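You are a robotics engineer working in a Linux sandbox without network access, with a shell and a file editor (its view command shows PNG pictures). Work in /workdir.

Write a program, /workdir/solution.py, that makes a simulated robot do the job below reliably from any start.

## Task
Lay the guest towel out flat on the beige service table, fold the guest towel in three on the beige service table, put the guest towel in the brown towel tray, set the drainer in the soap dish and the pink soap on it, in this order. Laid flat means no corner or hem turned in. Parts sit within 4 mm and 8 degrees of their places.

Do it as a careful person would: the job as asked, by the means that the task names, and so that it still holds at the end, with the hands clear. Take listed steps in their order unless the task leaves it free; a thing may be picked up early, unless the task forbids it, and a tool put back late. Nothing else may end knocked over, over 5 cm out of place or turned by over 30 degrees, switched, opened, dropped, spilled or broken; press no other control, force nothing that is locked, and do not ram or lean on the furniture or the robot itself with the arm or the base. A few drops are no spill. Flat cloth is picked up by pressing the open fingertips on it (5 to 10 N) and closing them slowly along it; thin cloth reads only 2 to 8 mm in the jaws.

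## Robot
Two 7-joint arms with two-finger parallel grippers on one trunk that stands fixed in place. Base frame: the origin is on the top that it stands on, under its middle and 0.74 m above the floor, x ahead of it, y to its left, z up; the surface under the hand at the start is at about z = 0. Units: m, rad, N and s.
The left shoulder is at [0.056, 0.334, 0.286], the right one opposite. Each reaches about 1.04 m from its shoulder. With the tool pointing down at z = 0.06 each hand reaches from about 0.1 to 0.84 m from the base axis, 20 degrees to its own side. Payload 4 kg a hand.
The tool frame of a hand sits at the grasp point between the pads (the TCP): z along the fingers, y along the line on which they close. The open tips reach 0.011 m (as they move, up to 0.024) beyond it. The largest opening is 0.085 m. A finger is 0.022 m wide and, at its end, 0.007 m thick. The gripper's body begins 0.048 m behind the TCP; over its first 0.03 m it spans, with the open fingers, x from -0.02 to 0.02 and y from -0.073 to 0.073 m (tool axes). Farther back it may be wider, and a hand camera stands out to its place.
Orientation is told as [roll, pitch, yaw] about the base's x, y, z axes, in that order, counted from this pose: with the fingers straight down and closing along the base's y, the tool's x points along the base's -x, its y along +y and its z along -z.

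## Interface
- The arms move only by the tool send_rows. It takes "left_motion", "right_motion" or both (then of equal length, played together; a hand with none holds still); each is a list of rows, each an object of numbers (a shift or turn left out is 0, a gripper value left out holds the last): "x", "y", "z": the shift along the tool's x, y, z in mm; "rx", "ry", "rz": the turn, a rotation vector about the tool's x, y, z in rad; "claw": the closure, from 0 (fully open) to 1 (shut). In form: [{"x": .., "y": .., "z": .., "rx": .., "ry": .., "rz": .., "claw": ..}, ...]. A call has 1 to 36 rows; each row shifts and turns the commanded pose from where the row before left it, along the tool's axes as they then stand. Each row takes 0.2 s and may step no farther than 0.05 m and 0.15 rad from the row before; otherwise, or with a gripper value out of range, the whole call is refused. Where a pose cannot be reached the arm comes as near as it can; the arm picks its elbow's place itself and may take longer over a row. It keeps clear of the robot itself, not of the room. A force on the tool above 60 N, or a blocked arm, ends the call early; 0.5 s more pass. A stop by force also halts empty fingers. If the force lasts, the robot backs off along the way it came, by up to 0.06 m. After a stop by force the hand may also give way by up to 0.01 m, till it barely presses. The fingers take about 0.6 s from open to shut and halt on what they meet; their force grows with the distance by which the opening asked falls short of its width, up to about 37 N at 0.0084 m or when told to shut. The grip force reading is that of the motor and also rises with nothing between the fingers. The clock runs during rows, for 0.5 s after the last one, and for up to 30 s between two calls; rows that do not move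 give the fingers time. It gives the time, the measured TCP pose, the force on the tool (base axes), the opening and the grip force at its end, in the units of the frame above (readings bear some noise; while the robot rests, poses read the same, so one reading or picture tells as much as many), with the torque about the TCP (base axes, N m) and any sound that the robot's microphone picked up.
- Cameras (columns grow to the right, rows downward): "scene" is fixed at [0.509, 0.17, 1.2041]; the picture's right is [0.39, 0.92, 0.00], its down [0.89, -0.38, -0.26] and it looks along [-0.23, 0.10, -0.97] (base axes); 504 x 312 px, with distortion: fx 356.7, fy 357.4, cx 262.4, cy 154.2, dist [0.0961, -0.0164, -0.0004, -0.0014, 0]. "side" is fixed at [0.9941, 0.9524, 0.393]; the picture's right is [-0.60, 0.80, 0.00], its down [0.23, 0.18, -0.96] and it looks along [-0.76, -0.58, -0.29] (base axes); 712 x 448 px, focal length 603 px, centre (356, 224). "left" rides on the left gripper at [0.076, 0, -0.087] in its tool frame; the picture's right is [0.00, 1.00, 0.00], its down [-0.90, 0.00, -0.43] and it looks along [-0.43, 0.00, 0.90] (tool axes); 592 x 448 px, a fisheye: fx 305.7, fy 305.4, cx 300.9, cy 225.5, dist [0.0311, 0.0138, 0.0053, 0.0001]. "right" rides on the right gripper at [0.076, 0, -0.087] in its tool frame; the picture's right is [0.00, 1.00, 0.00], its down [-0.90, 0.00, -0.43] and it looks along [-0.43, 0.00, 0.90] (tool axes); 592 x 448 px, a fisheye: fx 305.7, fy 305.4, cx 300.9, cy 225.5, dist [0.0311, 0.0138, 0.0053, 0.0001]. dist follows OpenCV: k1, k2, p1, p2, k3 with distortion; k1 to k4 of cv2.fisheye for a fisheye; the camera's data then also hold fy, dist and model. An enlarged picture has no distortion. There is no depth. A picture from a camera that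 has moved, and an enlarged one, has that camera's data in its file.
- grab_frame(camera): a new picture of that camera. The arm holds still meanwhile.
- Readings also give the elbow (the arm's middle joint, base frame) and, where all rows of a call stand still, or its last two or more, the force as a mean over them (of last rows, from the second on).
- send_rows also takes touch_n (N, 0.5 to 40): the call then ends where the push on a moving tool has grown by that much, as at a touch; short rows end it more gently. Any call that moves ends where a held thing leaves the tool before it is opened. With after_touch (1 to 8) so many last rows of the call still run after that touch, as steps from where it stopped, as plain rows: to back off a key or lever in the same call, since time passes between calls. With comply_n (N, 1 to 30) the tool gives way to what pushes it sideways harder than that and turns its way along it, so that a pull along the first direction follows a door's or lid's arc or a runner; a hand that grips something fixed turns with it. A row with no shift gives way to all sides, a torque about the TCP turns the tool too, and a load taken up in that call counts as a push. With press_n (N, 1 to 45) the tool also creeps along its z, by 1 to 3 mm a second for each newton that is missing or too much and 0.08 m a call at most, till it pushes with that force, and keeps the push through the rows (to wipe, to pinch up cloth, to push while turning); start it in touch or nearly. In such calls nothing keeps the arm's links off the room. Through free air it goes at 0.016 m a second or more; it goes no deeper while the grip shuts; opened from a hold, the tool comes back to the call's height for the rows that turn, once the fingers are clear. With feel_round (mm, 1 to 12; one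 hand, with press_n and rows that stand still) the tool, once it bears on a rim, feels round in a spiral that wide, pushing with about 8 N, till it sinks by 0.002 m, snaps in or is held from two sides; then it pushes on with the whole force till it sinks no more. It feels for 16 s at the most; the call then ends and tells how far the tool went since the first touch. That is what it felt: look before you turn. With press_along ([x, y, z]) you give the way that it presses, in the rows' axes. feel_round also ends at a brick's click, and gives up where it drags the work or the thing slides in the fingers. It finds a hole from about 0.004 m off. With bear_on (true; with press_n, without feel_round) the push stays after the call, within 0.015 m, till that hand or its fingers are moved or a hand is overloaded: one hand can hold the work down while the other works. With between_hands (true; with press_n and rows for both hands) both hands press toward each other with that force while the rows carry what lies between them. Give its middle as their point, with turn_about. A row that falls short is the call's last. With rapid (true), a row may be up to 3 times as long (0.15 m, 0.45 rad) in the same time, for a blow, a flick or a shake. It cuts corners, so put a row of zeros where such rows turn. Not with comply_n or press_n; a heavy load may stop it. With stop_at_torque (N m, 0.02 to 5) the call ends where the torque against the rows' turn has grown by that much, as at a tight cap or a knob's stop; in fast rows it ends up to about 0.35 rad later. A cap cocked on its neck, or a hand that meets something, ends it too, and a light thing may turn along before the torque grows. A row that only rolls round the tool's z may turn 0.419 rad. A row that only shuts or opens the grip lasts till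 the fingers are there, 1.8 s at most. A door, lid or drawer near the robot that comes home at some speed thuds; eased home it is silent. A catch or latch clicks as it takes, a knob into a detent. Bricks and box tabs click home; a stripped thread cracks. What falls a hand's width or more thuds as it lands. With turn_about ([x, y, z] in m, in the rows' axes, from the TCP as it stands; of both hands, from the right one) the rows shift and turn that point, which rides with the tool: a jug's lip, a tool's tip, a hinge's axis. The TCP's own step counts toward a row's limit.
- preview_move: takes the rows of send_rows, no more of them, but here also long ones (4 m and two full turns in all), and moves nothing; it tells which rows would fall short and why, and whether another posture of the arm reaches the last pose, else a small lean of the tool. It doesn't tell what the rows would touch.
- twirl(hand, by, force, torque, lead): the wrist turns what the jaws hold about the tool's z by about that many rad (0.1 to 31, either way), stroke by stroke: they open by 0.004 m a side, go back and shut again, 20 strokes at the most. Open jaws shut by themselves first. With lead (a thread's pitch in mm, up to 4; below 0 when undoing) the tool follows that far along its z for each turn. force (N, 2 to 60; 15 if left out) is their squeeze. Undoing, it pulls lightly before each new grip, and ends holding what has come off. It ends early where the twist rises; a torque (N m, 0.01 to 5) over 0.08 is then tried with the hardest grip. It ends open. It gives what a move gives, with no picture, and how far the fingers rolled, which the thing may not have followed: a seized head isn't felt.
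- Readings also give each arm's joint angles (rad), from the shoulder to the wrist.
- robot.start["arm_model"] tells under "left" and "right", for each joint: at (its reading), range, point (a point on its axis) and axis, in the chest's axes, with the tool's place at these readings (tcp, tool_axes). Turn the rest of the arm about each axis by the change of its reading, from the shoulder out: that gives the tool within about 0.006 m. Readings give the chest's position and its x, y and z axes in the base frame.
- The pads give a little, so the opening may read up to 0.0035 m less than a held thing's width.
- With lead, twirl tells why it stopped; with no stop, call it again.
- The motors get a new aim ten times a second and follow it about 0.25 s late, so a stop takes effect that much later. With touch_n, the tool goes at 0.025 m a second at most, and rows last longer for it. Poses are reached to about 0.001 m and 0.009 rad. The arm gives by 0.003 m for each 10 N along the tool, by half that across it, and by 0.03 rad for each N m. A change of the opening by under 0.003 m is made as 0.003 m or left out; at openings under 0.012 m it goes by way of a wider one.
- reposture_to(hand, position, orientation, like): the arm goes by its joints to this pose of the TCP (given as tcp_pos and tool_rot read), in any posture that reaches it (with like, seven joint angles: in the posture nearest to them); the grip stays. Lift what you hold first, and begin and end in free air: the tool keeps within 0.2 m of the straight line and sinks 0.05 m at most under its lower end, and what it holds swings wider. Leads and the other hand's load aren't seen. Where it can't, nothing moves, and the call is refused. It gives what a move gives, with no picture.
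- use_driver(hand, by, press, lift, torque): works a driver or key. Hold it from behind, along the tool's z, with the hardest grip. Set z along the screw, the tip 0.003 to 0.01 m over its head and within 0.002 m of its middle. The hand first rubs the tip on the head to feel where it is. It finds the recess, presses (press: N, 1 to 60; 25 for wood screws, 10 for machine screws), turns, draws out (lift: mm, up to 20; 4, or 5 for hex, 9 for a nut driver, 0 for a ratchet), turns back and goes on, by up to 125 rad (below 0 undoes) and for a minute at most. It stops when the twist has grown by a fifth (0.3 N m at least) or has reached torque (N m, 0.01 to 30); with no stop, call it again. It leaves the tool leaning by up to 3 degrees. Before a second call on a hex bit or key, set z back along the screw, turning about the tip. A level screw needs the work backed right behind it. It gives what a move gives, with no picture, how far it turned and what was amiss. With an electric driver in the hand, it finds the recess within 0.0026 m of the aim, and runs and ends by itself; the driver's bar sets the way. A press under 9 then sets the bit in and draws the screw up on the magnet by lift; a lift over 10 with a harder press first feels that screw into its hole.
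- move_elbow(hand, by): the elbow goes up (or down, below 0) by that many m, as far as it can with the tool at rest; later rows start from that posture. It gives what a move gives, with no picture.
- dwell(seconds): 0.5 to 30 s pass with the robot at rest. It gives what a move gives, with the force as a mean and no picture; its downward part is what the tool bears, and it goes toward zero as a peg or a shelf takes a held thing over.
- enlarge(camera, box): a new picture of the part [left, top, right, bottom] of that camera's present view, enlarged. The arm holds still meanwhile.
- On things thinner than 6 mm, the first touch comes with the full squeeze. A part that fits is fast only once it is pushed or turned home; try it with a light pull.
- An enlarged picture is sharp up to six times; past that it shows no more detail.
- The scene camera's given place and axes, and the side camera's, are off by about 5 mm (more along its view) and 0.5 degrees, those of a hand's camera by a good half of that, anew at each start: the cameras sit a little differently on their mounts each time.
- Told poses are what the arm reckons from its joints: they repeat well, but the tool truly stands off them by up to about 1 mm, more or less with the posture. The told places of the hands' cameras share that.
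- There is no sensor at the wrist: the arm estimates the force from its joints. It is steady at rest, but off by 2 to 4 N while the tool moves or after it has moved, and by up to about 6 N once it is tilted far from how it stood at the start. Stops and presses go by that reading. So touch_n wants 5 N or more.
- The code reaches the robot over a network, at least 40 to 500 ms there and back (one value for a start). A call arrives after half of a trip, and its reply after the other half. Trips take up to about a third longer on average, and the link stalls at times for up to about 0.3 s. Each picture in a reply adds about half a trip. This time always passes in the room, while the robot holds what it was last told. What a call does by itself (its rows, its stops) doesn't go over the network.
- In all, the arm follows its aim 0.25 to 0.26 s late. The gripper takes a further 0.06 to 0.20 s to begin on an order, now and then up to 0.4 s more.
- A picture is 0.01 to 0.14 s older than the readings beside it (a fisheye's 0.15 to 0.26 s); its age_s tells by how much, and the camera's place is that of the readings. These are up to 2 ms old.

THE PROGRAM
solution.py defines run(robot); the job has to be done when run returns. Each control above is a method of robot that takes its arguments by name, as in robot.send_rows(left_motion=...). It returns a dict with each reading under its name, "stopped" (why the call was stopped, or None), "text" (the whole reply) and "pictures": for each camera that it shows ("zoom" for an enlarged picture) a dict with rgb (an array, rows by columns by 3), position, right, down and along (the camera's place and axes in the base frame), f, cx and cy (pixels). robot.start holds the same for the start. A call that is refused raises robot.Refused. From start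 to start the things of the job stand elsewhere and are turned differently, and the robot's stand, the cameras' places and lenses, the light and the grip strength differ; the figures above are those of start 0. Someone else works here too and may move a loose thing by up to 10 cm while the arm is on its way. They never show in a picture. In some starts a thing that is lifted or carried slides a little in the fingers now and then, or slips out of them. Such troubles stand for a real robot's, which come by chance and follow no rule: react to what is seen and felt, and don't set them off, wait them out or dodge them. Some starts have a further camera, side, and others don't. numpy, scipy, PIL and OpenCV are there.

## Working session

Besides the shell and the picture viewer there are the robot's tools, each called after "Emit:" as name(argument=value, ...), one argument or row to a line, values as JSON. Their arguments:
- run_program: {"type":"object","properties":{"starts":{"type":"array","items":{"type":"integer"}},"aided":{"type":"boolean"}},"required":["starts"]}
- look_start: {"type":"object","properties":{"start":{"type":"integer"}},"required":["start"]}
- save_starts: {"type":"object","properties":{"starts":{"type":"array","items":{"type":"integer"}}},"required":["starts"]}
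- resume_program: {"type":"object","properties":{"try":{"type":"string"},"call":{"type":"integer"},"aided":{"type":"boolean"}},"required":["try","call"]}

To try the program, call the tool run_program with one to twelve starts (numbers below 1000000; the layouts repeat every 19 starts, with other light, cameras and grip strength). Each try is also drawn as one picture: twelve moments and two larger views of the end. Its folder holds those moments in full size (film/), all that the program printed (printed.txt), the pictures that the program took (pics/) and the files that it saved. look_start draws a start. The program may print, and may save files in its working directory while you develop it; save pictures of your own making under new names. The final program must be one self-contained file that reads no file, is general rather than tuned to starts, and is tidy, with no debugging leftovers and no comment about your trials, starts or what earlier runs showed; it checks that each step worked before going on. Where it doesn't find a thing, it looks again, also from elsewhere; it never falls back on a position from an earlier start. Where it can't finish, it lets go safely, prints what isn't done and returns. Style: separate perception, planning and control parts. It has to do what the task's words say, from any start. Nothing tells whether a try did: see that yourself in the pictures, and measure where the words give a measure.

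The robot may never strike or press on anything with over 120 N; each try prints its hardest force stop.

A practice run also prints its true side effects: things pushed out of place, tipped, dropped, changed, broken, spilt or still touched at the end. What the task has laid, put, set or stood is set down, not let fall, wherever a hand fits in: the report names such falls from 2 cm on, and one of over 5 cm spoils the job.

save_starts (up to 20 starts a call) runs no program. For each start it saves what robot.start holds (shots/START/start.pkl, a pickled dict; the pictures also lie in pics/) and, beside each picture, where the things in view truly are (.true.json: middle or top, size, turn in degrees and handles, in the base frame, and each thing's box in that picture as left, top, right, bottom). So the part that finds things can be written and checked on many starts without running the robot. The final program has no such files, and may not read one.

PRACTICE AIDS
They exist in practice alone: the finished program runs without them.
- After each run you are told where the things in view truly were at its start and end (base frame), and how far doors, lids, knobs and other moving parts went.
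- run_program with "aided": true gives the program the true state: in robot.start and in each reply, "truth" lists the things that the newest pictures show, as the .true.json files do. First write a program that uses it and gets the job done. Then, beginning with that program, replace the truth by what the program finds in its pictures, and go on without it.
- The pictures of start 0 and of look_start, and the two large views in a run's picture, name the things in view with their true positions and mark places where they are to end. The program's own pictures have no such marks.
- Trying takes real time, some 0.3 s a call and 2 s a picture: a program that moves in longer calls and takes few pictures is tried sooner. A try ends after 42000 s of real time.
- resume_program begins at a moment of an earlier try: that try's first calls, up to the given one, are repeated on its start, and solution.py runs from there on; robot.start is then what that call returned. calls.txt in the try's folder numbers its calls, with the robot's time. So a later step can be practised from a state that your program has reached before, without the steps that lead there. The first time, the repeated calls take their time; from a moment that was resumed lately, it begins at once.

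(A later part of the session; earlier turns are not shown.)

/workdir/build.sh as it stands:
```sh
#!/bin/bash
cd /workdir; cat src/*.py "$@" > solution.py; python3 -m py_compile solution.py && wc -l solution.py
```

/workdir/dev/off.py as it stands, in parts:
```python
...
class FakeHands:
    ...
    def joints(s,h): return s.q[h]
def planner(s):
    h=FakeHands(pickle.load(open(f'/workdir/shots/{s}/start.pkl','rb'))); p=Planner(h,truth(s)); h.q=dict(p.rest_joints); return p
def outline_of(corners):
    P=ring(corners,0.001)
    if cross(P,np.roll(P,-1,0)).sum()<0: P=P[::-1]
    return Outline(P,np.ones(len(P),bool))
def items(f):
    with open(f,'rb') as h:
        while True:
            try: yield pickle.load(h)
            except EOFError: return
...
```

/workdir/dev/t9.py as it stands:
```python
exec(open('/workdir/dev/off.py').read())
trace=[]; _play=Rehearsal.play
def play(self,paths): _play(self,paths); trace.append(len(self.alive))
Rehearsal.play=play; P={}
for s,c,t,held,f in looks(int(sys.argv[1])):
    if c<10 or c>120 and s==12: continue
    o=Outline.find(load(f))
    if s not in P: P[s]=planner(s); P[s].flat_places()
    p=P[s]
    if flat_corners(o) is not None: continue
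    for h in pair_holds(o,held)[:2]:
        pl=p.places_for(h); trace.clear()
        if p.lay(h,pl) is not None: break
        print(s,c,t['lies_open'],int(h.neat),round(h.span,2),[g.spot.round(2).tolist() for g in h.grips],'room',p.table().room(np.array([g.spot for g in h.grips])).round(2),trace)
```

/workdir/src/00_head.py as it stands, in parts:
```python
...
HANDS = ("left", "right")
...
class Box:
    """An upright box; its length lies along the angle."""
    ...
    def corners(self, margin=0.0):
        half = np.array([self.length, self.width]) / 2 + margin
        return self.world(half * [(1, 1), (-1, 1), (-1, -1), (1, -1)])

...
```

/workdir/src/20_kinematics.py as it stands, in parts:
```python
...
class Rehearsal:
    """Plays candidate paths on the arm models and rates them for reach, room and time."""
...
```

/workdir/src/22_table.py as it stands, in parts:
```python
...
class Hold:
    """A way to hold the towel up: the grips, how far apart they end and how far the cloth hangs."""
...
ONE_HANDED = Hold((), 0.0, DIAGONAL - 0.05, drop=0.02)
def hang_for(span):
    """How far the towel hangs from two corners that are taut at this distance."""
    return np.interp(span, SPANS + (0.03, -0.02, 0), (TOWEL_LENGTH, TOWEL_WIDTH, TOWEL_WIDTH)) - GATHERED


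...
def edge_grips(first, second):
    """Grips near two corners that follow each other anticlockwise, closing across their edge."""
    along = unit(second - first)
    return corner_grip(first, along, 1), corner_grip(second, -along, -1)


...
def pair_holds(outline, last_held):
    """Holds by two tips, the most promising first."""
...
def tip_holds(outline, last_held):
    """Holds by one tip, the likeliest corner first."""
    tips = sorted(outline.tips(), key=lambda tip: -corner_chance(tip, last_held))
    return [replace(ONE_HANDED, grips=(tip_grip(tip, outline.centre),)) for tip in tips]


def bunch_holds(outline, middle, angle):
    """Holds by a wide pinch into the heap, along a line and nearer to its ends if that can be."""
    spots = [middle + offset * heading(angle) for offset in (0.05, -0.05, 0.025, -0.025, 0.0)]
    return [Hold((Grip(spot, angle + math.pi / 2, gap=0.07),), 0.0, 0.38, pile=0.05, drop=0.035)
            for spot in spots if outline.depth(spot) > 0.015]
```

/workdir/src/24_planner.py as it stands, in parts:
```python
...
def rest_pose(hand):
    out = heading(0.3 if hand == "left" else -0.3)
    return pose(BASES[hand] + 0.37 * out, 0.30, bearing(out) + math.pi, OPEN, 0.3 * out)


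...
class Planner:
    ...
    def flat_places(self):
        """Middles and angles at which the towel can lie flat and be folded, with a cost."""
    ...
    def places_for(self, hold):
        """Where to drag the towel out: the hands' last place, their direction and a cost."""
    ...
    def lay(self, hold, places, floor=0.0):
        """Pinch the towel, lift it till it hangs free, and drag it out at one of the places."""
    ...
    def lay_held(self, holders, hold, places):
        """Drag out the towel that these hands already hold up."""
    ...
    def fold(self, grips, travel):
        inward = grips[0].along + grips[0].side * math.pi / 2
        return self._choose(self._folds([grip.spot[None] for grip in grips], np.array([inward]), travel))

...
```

```bash
cd /workdir && cat src/40_job.py dev/dbg.py dev/r3.py dev/r2.py dev/off.py
```

```text
# ======================================================================================
# The job
# ======================================================================================

def flat_corners(outline):
    """The four corners, if the silhouette is the whole rectangle with no corner or hem turned in."""
    tips = outline.tips()
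    if len(tips) < 4 or outline.area < 0.96 * TOWEL_LENGTH * TOWEL_WIDTH:
        return None
    corners = [min(tips, key=lambda tip: norm(tip.place - corner)) for corner in outline.box.corners()]
    places = np.array([tip.place for tip in corners])
    sides = norm(places - np.roll(places, -1, 0)) / ([TOWEL_LENGTH, TOWEL_WIDTH] * 2)
    crisp = all(abs(tip.angle - math.pi / 2) < 0.25 and tip.bluntness < 0.0065 for tip in corners)
    return places if crisp and 0.963 < sides.min() and sides.max() < 1.08 else None


class Job:
    def __init__(self, robot):
        self.hands, self.things = Hands(robot), {}
        self.planner = Planner(self.hands, self.things)
        self.towel_region, self.last_held, self.areas = None, np.zeros((0, 2)), []

    def get_ready(self):
        for hand in HANDS[::-1]:
            self.hands.reposture(hand, rest_pose(hand), self.planner.rest_joints[hand])

    def look_at(self, points):
        plan = self.planner.look(points)
        if plan is None:
            raise Setback("found no place to look from")
        self.hands.move(plan["approach"])
        return self.view(*plan["camera"])

    def view(self, camera):
        return View(self.hands.picture(camera))

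    def see_towel(self):
        for attempt in range(4):
            outline = Outline.find(self.look_at(ring(self.towel_region.corners(0.03 + 0.03 * attempt), 0.04)))
            if outline is None:
                outline = Outline.find(self.view("scene"))
            elif outline.whole:
                self.towel_region = outline.box
                return outline
            if outline is not None:
                self.towel_region = outline.box
        raise Setback("the towel is not in sight")

    def take_hold(self, outline, grips, make_plan):
        """Look closely at each grip, pinch and lift. Returns the plan to go on with, or None."""
        plan = make_plan(grips)
        if plan is None:
            return None
        self.hands.move(plan["approach"])
        if self.things["tub"].distance(grips[0].spot) > 0:
            shifts = [outline.shift_to(Outline.find(self.view(hand)), grip.spot) for hand, grip in zip(plan["touch"], grips)]
            if any(shift is None for shift in shifts):
                raise Setback("the towel is not where it was seen")
            plan = shifted_plan(plan, dict(zip(plan["touch"], shifts)))
        holders = list(plan["touch"])
        self.hands.move(plan["descend"])
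        for hand in holders:
            self.hands.feel({hand: altered(plan["touch"][hand], z=-0.012)})
        if any(self.hands.place(hand)[Z] > 0.035 for hand in holders):
            raise Setback("a finger landed on something hard")
        self.hands.pinch(holders)
        self.hands.tighten(holders)
        self.hands.move(plan["lift"])
        if not all(map(self.hands.holds, holders)):
            raise Setback("a pinch came up empty")
        return plan

    def set_down(self, plan):
        self.hands.move(plan["carry"])
        self.last_held = np.array([self.hands.place(hand)[XY] for hand in plan["carry"]])
        self.hands.move({hand: poses[0] for hand, poses in plan["release"].items()})
        self.hands.move({hand: poses[1:] for hand, poses in plan["release"].items()})

    def let_go(self):
        """Set down what is held as well as can be, open the hands and bring them to rest."""
        hands = self.hands

        def lower():
            holders = [hand for hand in HANDS if hands.holds(hand) and hands.aim[hand][Z] > HOVER]
            if holders:
                hands.move({h: air_pose(h, hands.aim[h][XY], HOVER, hands.aim[h][YAW], 0.0) for h in holders})

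        def rise():
            hands.move({h: altered(p, z=max(p[Z], HOVER + 0.03)) for h, p in hands.aim.items()})

        for step in (lower, lambda: hands.set_gap(HANDS, 0.05), rise, self.get_ready):
            with contextlib.suppress(Setback):
                step()

    def holds_for(self, towel):
        tub = self.things["tub"]
        yield from bunch_holds(towel, tub.centre, tub.angle)
        stuck = len(self.areas) >= 4 and max(self.areas[-3:]) < 1.05 * max(self.areas[:-3])
        if stuck:
            self.areas = []
        else:
            yield from pair_holds(towel, self.last_held)[:14]
        yield from tip_holds(towel, self.last_held)
        yield from bunch_holds(towel, towel.centre, towel.box.angle)

    def pull_taut(self, hold, plan):
        """Part the hands till the towel is taut; the distance tells how it hangs."""
        if all(map(self.hands.holds, HANDS)):
            self.hands.feel(plan["pull"], force=7.0)
        holders = [hand for hand in HANDS if self.hands.holds(hand)]
        if not holders:
            raise Slip("the towel slipped out of the fingers")
        taut = norm(self.hands.place("left") - self.hands.place("right")) - 0.006
        for span in (taut, min(taut, hold.span)):
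            hold = Hold((), span, hang_for(span), neat=True) if len(holders) == 2 else ONE_HANDED
            plan = self.planner.lay_held(holders, hold, self.planner.places_for(hold))
            if plan is not None:
                if len(holders) == 1:
                    self.hands.move(plan["approach"])
                self.hands.move(plan["hoist"])
                return hold, plan
        raise Setback("found no way to lay the towel down")

    def spread(self, towel):
        self.areas.append(towel.area)
        for hold in self.holds_for(towel):
            plan = self.take_hold(towel, hold.grips, lambda grips: self.planner.lay(hold, self.planner.places_for(hold)))
            if plan is not None:
                self.hands.move(plan["hoist"])
                if hold.slack or not all(map(self.hands.holds, plan["hoist"])):
                    hold, plan = self.pull_taut(hold, plan)
                self.set_down(plan)
                way = unit(sum(poses[-1, XY] - poses[-2, XY] for poses in plan["carry"].values()))
                self.towel_region = Box(self.last_held.mean(0) + way * (GATHERED - hold.hang) / 2, bearing(way),
                                        hold.hang + GATHERED, 2 * hold.footprint[0, 1])
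                return
        raise Setback("found no way to take hold of the towel")

    def lay_flat(self, tries=12):
        for _ in range(tries):
            try:
                towel = self.see_towel()
                if flat_corners(towel) is not None:
                    return towel
                self.spread(towel)
            except Setback as setback:
                print("Trying again:", setback)
                self.let_go()


import os, time, json
np.set_printoptions(precision=3, suppress=True, linewidth=170)
T0 = time.time()
START = int(os.getcwd().split('start')[-1]) if 'start' in os.getcwd() else -1
TRUTH = {}
def note_truth(reply):
    T = reply.get('truth') or []
    for t in (T['things'] if isinstance(T, dict) else T): TRUTH[t['name']] = t
_call0 = Hands._call
CALLS = [0]
def _call(self, name, **kw):
    reply = _call0(self, name, **kw); CALLS[0] += 1; note_truth(reply); return reply
Hands._call = _call
def log(*a):
    with open('log.txt', 'a') as f: print(*a, file=f)
def true_boxes():
    out = {}
    for n, t in TRUTH.items():
        if n=='laundry tub': out['tub']=Box(np.array(t['centre'][:2]),math.radians(t['yaw']-90),0.26,0.135,0.065)
        if n=='towel tray': out['towel tray']=Box(np.array(t['top'][:2]),math.radians(t['yaw']-90),0.35,0.23,0.022)
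        if n=='soap tray': out['soap tray']=Box(np.array(t['centre'][:2]),math.radians(t['yaw']),0.26,0.14,0.012)
        for a,b in (('soap dish','dish'),('soap drainer','drainer'),('guest soap','soap')):
            if n==a: out[b]=Box(np.array(t['centre'][:2]),math.radians(t['yaw']),*SIZES[b][:2],t.get('foot_top_z',[0,0.004+SIZES[b][2]])[1])
    return out
LAST = {}
def top_picture(view, centre, half=0.3, res=0.0015):
    n = int(2*half/res); X, Y = np.meshgrid(centre[0]+half-res*np.arange(n), centre[1]+half-res*np.arange(n), indexing='ij')
    im = view.sample(view.rgb, np.stack([X, Y, 0*X+0.005], -1))[..., ::-1].astype(np.uint8).copy()
    return im, lambda p: (int(round((centre[1]+half-p[1])/res)), int(round((centre[0]+half-p[0])/res)))
_view0, _see0, _take0, _pinch0, _feel0, _send0 = Job.view, Job.see_towel, Job.take_hold, Hands.pinch, Hands.feel, Hands._send
import pickle
def _view(self, camera):
    LAST['view'] = _view0(self, camera); LAST['camera'] = camera; return LAST['view']
def save_top():
    cv2.imwrite(f"top_{LAST['n']:02d}.jpg", LAST['im'])
def keep(*a):
    with open('data.pkl', 'ab') as f: pickle.dump(a, f)
ZOOM = False
def _see(self, *a, **k):
    o = _see0(self, *a, **k); t = TRUTH.get('guest towel', {}); C = np.array(t.get('own_corners', np.zeros((4,3)))); LAST['C'] = C
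    log(f"[{CALLS[0]}] t={self.hands.reading['t']} wall={time.time()-T0:.0f} area {o.area:.4f} box {o.box.length:.3f}x{o.box.width:.3f}", 'open', t.get('lies_open'), 'top', t.get('top_z'), 'sides', norm(C-np.roll(C,-1,0)), 'cz', C[:,2], 'FLAT' if flat_corners(o) is not None else '')
    LAST['im'], LAST['px'] = top_picture(LAST['view'], o.box.centre); LAST['n'] = LAST.get('n', -1)+1
    for k, c in enumerate(C):
        if t: cv2.circle(LAST['im'], LAST['px'](c), 3, (0,0,255), -1); cv2.putText(LAST['im'], str(k), LAST['px'](c+[0.005,-0.005,0]), 0, 0.45, (0,0,255), 1)
    cv2.putText(LAST['im'], f"s{START} #{CALLS[0]} {t.get('lies_open','')} {o.box.length:.3f}x{o.box.width:.3f}", (4,16), 0, 0.55, (0,0,0), 2)
    keep('see', CALLS[0], LAST['n'], t, self.last_held, o.points)
    for tip in o.tips():
        cv2.putText(LAST['im'], f"{tip.crispness:.1f}"[1:], LAST['px'](tip.place-0.02*tip.inward+[-0.006,0.01]), 0, 0.5, (255,0,0), 2)
        if ZOOM and LAST['n'] > 0 and tip.angle < 2.0:
            px = LAST['view'].project(at_height(tip.place + 0.02*tip.inward + 0.045*np.array([(1,1),(1,-1),(-1,1),(-1,-1)]), 0.005))
            try: self.hands.enlargement(LAST['camera'], np.clip(np.r_[px.min(0), px.max(0)], 0, [591,447,591,447])); keep('zoom', CALLS[0], tip.place, tip.inward)
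            except Setback as e: log('   zoom', e)
    save_top(); return o
def _take(self, outline, grips, make_plan, *a, **k):
    def made(g):
        t = time.process_time(); plan = make_plan(g)
        if plan is None: log('     no plan', [x.spot for x in g])
        else:
            for x in g: cv2.line(LAST['im'], LAST['px'](x.spot-x.gap/2*normal(heading(x.along))), LAST['px'](x.spot+x.gap/2*normal(heading(x.along))), (255,0,255) if 'pull' in plan else (0,255,255), 2)
            save_top(); log('     plan cpu', round(time.process_time()-t, 1), 'corner dist', [norm(LAST['C'][:, :2]-x.spot).min().round(3).item() for x in g], {h[0]: (p[0,:6], plan['carry'][h][-1,:6]) for h, p in plan['touch'].items()})
        return plan
    try:
        plan = _take0(self, outline, grips, made, *a, **k)
        if plan: log('     lifted', [(self.hands.opening(h), self.hands.reading[h+'_grasp_force']) for h in plan['touch']])
        return plan
    except Setback as e:
        log('     SETBACK', e, {h: self.hands.opening(h) for h in HANDS}); raise
def _pinch(self, hands, *a, **k):
    z = [round(self.place(h)[Z],4) for h in hands]; t = self.reading['t']; _pinch0(self, hands, *a, **k)
    log(f'     pinch [{CALLS[0]}] touch z', *z, 'dt', round(self.reading['t']-t,1), [(float(self.place(h)[Z].round(4)), self.opening(h), self.reading[h+'_grasp_force']) for h in hands])
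def _feel(self, ends, *a, **k):
    d = norm(self.place('left')-self.place('right')); r = _feel0(self, ends, *a, **k)
    if min(np.atleast_2d(p)[-1][Z] for p in ends.values()) > 0.1:
        log(f'     pull [{CALLS[0]}] {d:.3f} ->', norm(self.place('left')-self.place('right')).round(3), self.reading['stopped'], [(self.opening(h), self.reading[h+'_wrist_force']) for h in HANDS])
    return r
def _send(self, rows, **k):
    op = {h: self.opening(h) for h in rows if self.aim[h][GAP] == 0 and rows[h][-1][GAP] > 0}
    if op: log(f'     release [{CALLS[0]}]', op)
    r = _send0(self, rows, **k); miss = max(norm(p[-1][:3]-self.place(h)) for h, p in rows.items())
    if not k and (r['stopped'] or miss > 0.004): log(f'     !! [{CALLS[0]}] miss {miss:.3f}', r['stopped'], {h: (p[-1], self.opening(h), self.reading[h+'_wrist_force']) for h, p in rows.items()}, r['text'][:160].replace('\n', ' | '))
    return r
Job.view, Job.see_towel, Job.take_hold, Hands.pinch, Hands.feel, Hands._send = _view, _see, _take, _pinch, _feel, _send
_tight0 = Hands.tighten
def _tight(self, hands):
    c = CALLS[0]; t = self.reading['t']; _tight0(self, hands)
    if CALLS[0] > c: log('     tighten dt', round(self.reading['t']-t,1), [(self.opening(h), self.reading[h+'_grasp_force']) for h in hands])
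Hands.tighten = _tight
def side_shot(job, point, name, r=0.06):
    if 'side' not in job.hands.robot.start['pictures']: return
    px = View(job.hands.robot.start['pictures']['side']).project(np.asarray(point)); w = 36
    try: p = job.hands.enlargement('side', np.clip(np.r_[px-[w,0.7*w], px+[w,0.7*w]], 0, [711,447,711,447]))
    except Setback: return
    cv2.imwrite(name+'.jpg', cv2.resize(np.asarray(p['rgb'])[..., ::-1], (360, 252), interpolation=cv2.INTER_AREA))
def end_corners(o, angle):
    """corners of the end from which `angle` points into the towel, anticlockwise"""
    a = nearest_turn(o.box.angle, angle, math.pi/2); way = heading(a); u, v = o.points @ way, o.points @ normal(way)
    lo, hi = np.percentile(u, [3, 97]); want = [lo*way + s*normal(way) for s in (v.max(), v.min())]
    tips = o.tips(); P = [min((t.place for t in tips), key=lambda p: norm(p-w)) for w in want]
    return [p if norm(p-w) < 0.03 else w for p, w in zip(P, want)], hi-lo
# pinch gap, depth, tilt, release gap, height, sweep
VAR = [(.05,.02,.5,.025,.022,.03),(.05,.02,.25,.04,.028,.03),(.05,.02,0,.06,.04,.03),(.04,.01,0,.05,.02,.02),(.04,.01,.3,.03,.022,.03),(.034,.006,0,.05,.02,.02)]
def do_fold(job, o, angle, reach, v, extra=0.0):
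    global FOLD_PINCH, FOLD_HEIGHT, FOLD_TILT, FOLD_GAP, FOLD_SWEEP
    old = FOLD_PINCH, FOLD_TILT, FOLD_GAP, FOLD_HEIGHT, FOLD_SWEEP
    FOLD_PINCH, depth, FOLD_TILT, FOLD_GAP, FOLD_HEIGHT, FOLD_SWEEP = VAR[v]; FOLD_HEIGHT += extra
    try:
        (a, b), length = end_corners(o, angle); al = unit(b-a); g = depth+FOLD_PINCH/2
        grips = tuple(replace(x, spot=x.spot+(depth-CORNER_DEPTH)*normal(al), gap=FOLD_PINCH) for x in edge_grips(a, b))
        E = reach(length); before = LAST['C']
        plan = job.take_hold(o, grips, lambda _: job.planner.fold(grips, E-2*g))
        if plan is None: return None
        job.hands.move(plan['carry']); P = job.hands.place('left'); tag = f"side_{v}_{CALLS[0]:03d}"
        side_shot(job, P, tag+'a'); job.hands.move({h: p[0] for h, p in plan['release'].items()}); side_shot(job, P, tag+'b')
        job.hands.move({h: p[1:] for h, p in plan['release'].items()}); side_shot(job, P, tag+'c')
    finally:
        FOLD_PINCH, FOLD_TILT, FOLD_GAP, FOLD_HEIGHT, FOLD_SWEEP = old
    o2 = job.see_towel(); F = Box((a+b)/2, bearing(normal(al)), 1, 1); B = F.local(before); A = F.local(LAST['C']); k = np.argsort(B[:,0])
    shift = (A-B)[k[2:], 0].mean(); sil = np.percentile(F.local(o2.points)[:,0],[3,97])
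    log(f'  FOLD v{v} {"2nd" if extra else "1st"} dir {al[1]:.1f} E {E:.3f} err', ((A[k[:2],0]-shift-E)*1e3).round(), 'side', ((A-B)[k[:2],1]*1e3).round(), 'z', LAST['C'][k[:2],2], f'shift {shift:.3f} len {sil[1]-sil[0]:.3f} top', TRUTH['guest towel']['top_z'], 'lean', [norm(p[-1][LEAN]).round(1).item() for p in plan['carry'].values()])
    job.last_held = np.array([a, b]) + 0.13*normal(al)
    return o2
def run(robot):
    note_truth(robot.start)
    job = Job(robot); job.get_ready(); job.view('scene'); job.things.update(true_boxes())
    job.towel_region = job.things['tub']; i = STARTS.index(START); n = 0
    while time.time()-T0 < 3300:
        n0 = LAST.get('n', -1); o = job.lay_flat(7); print('flat', o is not None, LAST['n']-n0-1, CALLS[0], end='; ')
        if o is None: break
        try:
            angle = nearest_turn(o.box.angle, 0.0); v = (i+n) % 6; n += 1
            if VAR[v][2] == 0 and n % 2: angle += math.pi
            o1 = do_fold(job, o, angle, lambda l: 0.29, v) or do_fold(job, o, angle+math.pi, lambda l: 0.29, v)
            if o1 is None: break
        except Setback as e:
            print('setback', v, e); job.let_go()
STARTS = [1,2,3,4,5,6,8,11,12,13,15,17]
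ZOOM = True
def end_corners(o, angle):
    """corners of the end from which `angle` points into the towel, anticlockwise"""
    a = nearest_turn(o.box.angle, angle, math.pi/2); way = heading(a); u, v = o.points @ way, o.points @ normal(way)
    lo, hi = np.percentile(u, [3, 97]); want = [lo*way + s*normal(way) for s in (v.max(), v.min())]
    tips = o.tips(); P = [min((t.place for t in tips), key=lambda p: norm(p-w)) for w in want]
    return [p if norm(p-w) < 0.03 else w for p, w in zip(P, want)], hi-lo
def do_fold(job, o, angle, reach, one):
    (a, b), length = end_corners(o, angle); al = unit(b-a)
    grips = (Grip((a+b)/2+0.02*normal(al), bearing(al), 1),) if one else edge_grips(a, b)
    E = reach(length); before = LAST['C']
    plan = job.take_hold(o, grips, lambda g: job.planner.fold(g, E-2*GATHERED))
    if plan is None: return None
    job.set_down(plan); o2 = job.see_towel()
    F = Box((a+b)/2, bearing(normal(al)), 1, 1)
    log('  FOLD length', round(length,3), 'E', round(E,3), 'before', F.local(before).round(3).tolist(), 'after', F.local(LAST['C']).round(3).tolist(), 'sil', np.percentile(F.local(o2.points)[:,0],[3,97]))
    return o2
def run(robot):
    global FOLD_ARCH, FOLD_HEIGHT, FOLD_TILT, FOLD_GAP, FOLD_SWEEP, ZOOM
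    note_truth(robot.start)
    job = Job(robot); job.get_ready(); job.view('scene'); job.things.update(true_boxes())
    job.towel_region = job.things['tub']
    o = job.lay_flat(10); print('flat', o is not None, LAST['n'], CALLS[0])
    if o is None: return
    ZOOM = False
    v = [(0,.06,.018,0,.05,0),(0,.06,.022,.5,.025,.03),(1,.06,.018,0,.05,0),(0,.09,.018,0,.05,.03)][STARTS.index(START) % 4]
    one, FOLD_ARCH, FOLD_HEIGHT, FOLD_TILT, FOLD_GAP, FOLD_SWEEP = v; log('VARIANT', v)
    try:
        angle = nearest_turn(o.box.angle, 0.0)
        o1 = do_fold(job, o, angle, lambda l: 0.288, one) or do_fold(job, o, angle, lambda l: 0.288, 1)
        FOLD_HEIGHT += 0.005
        o2 = do_fold(job, o1, angle+math.pi, lambda l: l-0.01, one) or do_fold(job, o1, angle+math.pi, lambda l: l-0.01, 1)
        tray = job.things['towel tray']; ang = tray.angle+np.array([0,1])*math.pi
        for a in (angle+math.pi/2, angle-math.pi/2):
            (p, q), l = end_corners(o2, a); al = unit(q-p)
            hold = Hold((Grip((p+q)/2+0.025*normal(al), bearing(al), 1, 0.06),), 0, 0.27-GATHERED, neat=True, drag=0.02, drop=0.025, pile=0.035)
            plan = job.take_hold(o2, hold.grips, lambda g: job.planner.lay(hold, (tray.centre+(hold.hang-GATHERED)/2*heading(ang), ang, np.zeros(2)), 0.004))
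            if plan: break
        job.hands.move(plan['hoist']); job.view('scene'); job.set_down(plan); job.towel_region = tray; o3 = job.see_towel()
        log('  TRAY', tray.local(LAST['C']).round(3).tolist(), tray.local(o3.points).min(0), tray.local(o3.points).max(0))
    except Setback as e:
        print('setback', e); job.let_go(); job.see_towel()
STARTS = [1,2,3,4,5,7,9,10,12,14,16,18]
import glob,json,sys,time,pickle
src=''.join(open(f).read() for f in sorted(glob.glob('/workdir/src/*.py'))); exec(compile(src,'sol','exec'))
np.set_printoptions(precision=3,suppress=True,linewidth=170)
def load(f):
    p=json.load(open(f[:-4]+'.json')); p['rgb']=cv2.imread(f)[:,:,::-1]; return View(p)
def boxes_from(T):
    out={}
    for t in T:
        n=t['name']
        if n=='laundry tub': out['tub']=Box(np.array(t['centre'][:2]),math.radians(t['yaw']-90),0.26,0.135,0.065)
        if n=='towel tray': out['towel tray']=Box(np.array(t['top'][:2]),math.radians(t['yaw']-90),0.35,0.23,0.022)
        if n=='soap tray': out['soap tray']=Box(np.array(t['centre'][:2]),math.radians(t['yaw']),0.26,0.14,0.012)
        for a,b in (('soap dish','dish'),('soap drainer','drainer'),('guest soap','soap')):
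            if n==a: out[b]=Box(np.array(t['centre'][:2]),math.radians(t['yaw']),*SIZES[b][:2],t.get('foot_top_z',[0,0.004+SIZES[b][2]])[1])
    return out
def truth(s):
    return boxes_from([t for f in glob.glob(f'/workdir/shots/{s}/pics/*.true.json') for t in json.load(open(f))['things']])
class FakeHands:
    def __init__(s,start):
        s.robot=type('R',(),{'start':start}); s.aim={h:rest_pose(h) for h in HANDS}; s.q={}
    def joints(s,h): return s.q[h]
def planner(s):
    h=FakeHands(pickle.load(open(f'/workdir/shots/{s}/start.pkl','rb'))); p=Planner(h,truth(s)); h.q=dict(p.rest_joints); return p
def outline_of(corners):
    P=ring(corners,0.001)
    if cross(P,np.roll(P,-1,0)).sum()<0: P=P[::-1]
    return Outline(P,np.ones(len(P),bool))
def items(f):
    with open(f,'rb') as h:
        while True:
            try: yield pickle.load(h)
            except EOFError: return
def looks(run,starts=None):
    """(start, call, truth, held, view) for each towel look"""
    for d in sorted(glob.glob(f'/workdir/runs/{run:03d}_*')):
        s=int(d.split('start')[-1])
        if starts and s not in starts: continue
        calls=[l.split() for l in open(d+'/calls.txt') if l[0].isdigit()]
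        grabs=[int(c[0]) for c in calls if c[3]=='grab_frame']
        F=[f for f in sorted(glob.glob(d+'/pics/*.png')) if not f.split('/')[-1].startswith('000') and 'zoom' not in f]
        for it in items(d+'/data.pkl'):
            if it[0]=='see': yield s,it[1],it[3],it[4],F[grabs.index(it[1])]
```

```bash
cd /workdir && cat > dev/t10.py <<'EOF'
exec(open('/workdir/dev/off.py').read())
for s in (1,5,8):
    p=planner(s); t=time.time(); c,a,k=p.flat_places(); i=k.argmin(); print(s,'flat',c[i],a[i],k[i],round(time.time()-t,1))
    o=outline_of(Box(c[i],a[i],0.45,0.27).corners())
    for name,H in (('pair',pair_holds(o,np.zeros((0,2)))[:3]),('tip',tip_holds(o,np.zeros((0,2)))[:2]),('bunch',bunch_holds(o,o.centre,0.3)[:1])):
        for h in H:
            t=time.time(); pl=p.lay(h,p.places_for(h)); print('  ',name,pl is not None,round(time.time()-t,1),end=';')
    print()
    C=Box(c[i],a[i],0.45,0.27).corners()
    for q in ((1,2),(3,0)):
        for FOLD_TILT in (0,0.25,0.5):
            print('  fold',q,FOLD_TILT,p.fold(edge_grips(C[q[0]],C[q[1]]),0.2) is not None,end=';')
    FOLD_TILT=0
    print()
    # held
    h=pair_holds(o,np.zeros((0,2)))[0]; h=replace(h,neat=False); pl=p.lay(h,p.places_for(h))
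    R=Rehearsal(p.arms,p.rest_joints,{x:rest_pose(x) for x in HANDS},[],1)
    for st in ('approach','descend','touch','lift','hoist'): R.play({x:v[None] for x,v in pl[st].items()})
    p.hands.aim={x:R.poses[x][0] for x in HANDS}; p.hands.q={x:R.joints[x][0] for x in HANDS}
    for holders,hold in ((list(HANDS),Hold((),0.235,hang_for(0.235),neat=True)),(['left'],ONE_HANDED),(['right'],ONE_HANDED)):
        t=time.time(); q=p.lay_held(holders,hold,p.places_for(hold)); print('  held',holders,q is not None and list(q),round(time.time()-t,1))
EOF
python3 dev/t10.py; python3 dev/t9.py 13 | tail -20
```

```text
1 flat [ 0.41 -0.14] 0.2617993877991494 0.36508698216836255 2.9
   pair True 1.2;   pair True 0.5;   pair True 0.7;   tip True 0.7;   tip True 0.7;   bunch True 0.8;
  fold (1, 2) 0 True;  fold (1, 2) 0.25 True;  fold (1, 2) 0.5 True;  fold (3, 0) 0 True;  fold (3, 0) 0.25 True;  fold (3, 0) 0.5 True;
  held ['left', 'right'] ['approach', 'hoist', 'carry', 'release'] 0.1
  held ['left'] ['approach', 'hoist', 'carry', 'release'] 0.3
  held ['right'] False 0.3
5 flat [0.39  0.058] 2.2252947962927703 0.2954520017410865 2.8
   pair True 0.8;   pair True 0.8;   pair True 0.8;   tip True 0.6;   tip True 0.7;   bunch True 0.7;
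  fold (1, 2) 0 True;  fold (1, 2) 0.25 True;  fold (1, 2) 0.5 True;  fold (3, 0) 0 True;  fold (3, 0) 0.25 True;  fold (3, 0) 0.5 True;
  held ['left', 'right'] False 0.1
  held ['left'] ['approach', 'hoist', 'carry', 'release'] 0.3
  held ['right'] ['approach', 'hoist', 'carry', 'release'] 0.3
8 flat [ 0.3   -0.135] 0.6544984694978736 0.5362782274978676 3.0
   pair True 1.1;   pair True 0.8;   pair True 0.6;   tip True 0.7;   tip True 0.6;   bunch True 0.6;
  fold (1, 2) 0 True;  fold (1, 2) 0.25 True;  fold (1, 2) 0.5 False;  fold (3, 0) 0 True;  fold (3, 0) 0.25 True;  fold (3, 0) 0.5 False;
  held ['left', 'right'] False 0.1
  held ['left'] ['approach', 'hoist', 'carry', 'release'] 0.3
  held ['right'] ['approach', 'hoist', 'carry', 'release'] 0.3
14 145 0.35 1 0.24 [[0.43, -0.59], [0.65, -0.51]] room [-0.04 -0.02] [0, 0, 0, 0, 0, 0, 0, 0, 0, 0, 0, 0, 0, 0]
14 145 0.35 0 0.24 [[0.43, -0.59], [0.65, -0.51]] room [-0.04 -0.02] [0, 0, 0, 0, 0, 0, 0, 0, 0, 0, 0, 0, 0, 0, 0, 0]
16 104 0.34 1 0.23 [[0.35, -0.56], [0.57, -0.58]] room [-0.01 -0.03] [0, 0, 0, 0, 0, 0, 0, 0, 0, 0, 0, 0, 0, 0]
16 104 0.34 0 0.23 [[0.35, -0.56], [0.57, -0.58]] room [-0.01 -0.03] [320, 160, 0, 0, 0, 0, 0, 0, 0, 0, 0, 0, 0, 0, 0, 0]
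18 93 0.33 0 0.41 [[0.63, -0.44], [0.38, -0.47]] room [-0.03 -0.06] [0, 0, 0, 0, 0, 0, 0, 0, 0, 0, 0, 0, 0, 0, 0, 0]
18 93 0.33 0 0.41 [[0.63, -0.44], [0.4, -0.56]] room [-0.03 -0.07] [0, 0, 0, 0, 0, 0, 0, 0, 0, 0, 0, 0, 0, 0, 0, 0]
2 89 0.37 0 0.24 [[0.54, -0.24], [0.68, -0.04]] room [ 0.06 -0.01] [0, 0, 0, 0, 0, 0, 0, 0, 0, 0, 0, 0, 0, 0, 0, 0]
2 89 0.37 0 0.23 [[0.52, 0.07], [0.68, -0.04]] room [ 0.   -0.01] [320, 320, 0, 0, 0, 0, 0, 0, 0, 0, 0, 0, 0, 0, 0, 0]
2 202 0.36 0 0.24 [[0.58, -0.36], [0.34, -0.35]] room [-0.06 -0.05] [0, 0, 0, 0, 0, 0, 0, 0, 0, 0, 0, 0, 0, 0, 0, 0]
2 202 0.36 0 0.24 [[0.34, -0.46], [0.58, -0.47]] room [-0.04 -0.06] [0, 0, 0, 0, 0, 0, 0, 0, 0, 0, 0, 0, 0, 0, 0, 0]
3 35 0.89 1 0.23 [[0.26, -0.36], [0.48, -0.31]] room [0.04 0.01] [0, 0, 0, 0, 0, 0, 0, 0, 0, 0, 0, 0, 0, 0]
3 35 0.89 1 0.23 [[0.38, 0.04], [0.16, -0.03]] room [0.04 0.12] [320, 320, 0, 0, 0, 0, 0, 320, 320, 0, 0, 0, 0, 0]
3 54 0.59 0 0.23 [[0.38, -0.14], [0.42, 0.08]] room [0.2  0.05] [0, 0, 0, 0, 0, 0, 0, 0, 320, 320, 0, 0, 0, 0, 0, 0]
3 107 0.54 0 0.23 [[0.17, -0.01], [0.25, -0.14]] room [0.12 0.22] [320, 320, 320, 320, 0, 0, 0, 0, 0, 0, 0, 0, 0, 0, 0, 0]
3 183 0.38 1 0.23 [[0.38, -0.52], [0.61, -0.47]] room [-0.04 -0.05] [0, 0, 0, 0, 0, 0, 0, 0, 0, 0, 0, 0, 0, 0]
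3 183 0.38 0 0.23 [[0.38, -0.52], [0.61, -0.47]] room [-0.04 -0.05] [320, 320, 0, 0, 0, 0, 0, 0, 0, 0, 0, 0, 0, 0, 0, 0]
4 39 0.62 0 0.23 [[0.44, 0.11], [0.24, 0.03]] room [0.04 0.07] [320, 0, 0, 0, 0, 0, 0, 0, 240, 0, 0, 0, 0, 0, 0, 0]
4 168 0.33 1 0.23 [[0.38, -0.46], [0.59, -0.37]] room [-0.06 -0.06] [0, 0, 0, 0, 0, 0, 0, 0, 0, 0, 0, 0, 0, 0]
4 168 0.33 0 0.23 [[0.38, -0.46], [0.59, -0.37]] room [-0.06 -0.06] [160, 160, 160, 160, 0, 0, 0, 0, 0, 0, 0, 0, 0, 0, 0, 0]
5 37 0.89 1 0.23 [[0.46, 0.23], [0.29, 0.38]] room [0.03 0.09] [0, 0, 0, 0, 0, 0, 0, 320, 0, 0, 0, 0, 0, 0]
```

```bash
cd /workdir && sed -i 's/Hold((),0.235,hang_for(0.235),neat=True)/Hold((),h.span,hang_for(h.span),neat=True)/' dev/t10.py && python3 dev/t10.py | grep held; ./build.sh dev/dbg.py dev/r3.py
```

```text
  held ['left', 'right'] ['approach', 'hoist', 'carry', 'release'] 0.1
  held ['left'] ['approach', 'hoist', 'carry', 'release'] 0.4
  held ['right'] False 0.3
  held ['left', 'right'] ['approach', 'hoist', 'carry', 'release'] 0.1
  held ['left'] ['approach', 'hoist', 'carry', 'release'] 0.3
  held ['right'] ['approach', 'hoist', 'carry', 'release'] 0.3
  held ['left', 'right'] ['approach', 'hoist', 'carry', 'release'] 0.1
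  held ['left'] ['approach', 'hoist', 'carry', 'release'] 0.3
  held ['right'] ['approach', 'hoist', 'carry', 'release'] 0.4
1367 solution.py
```

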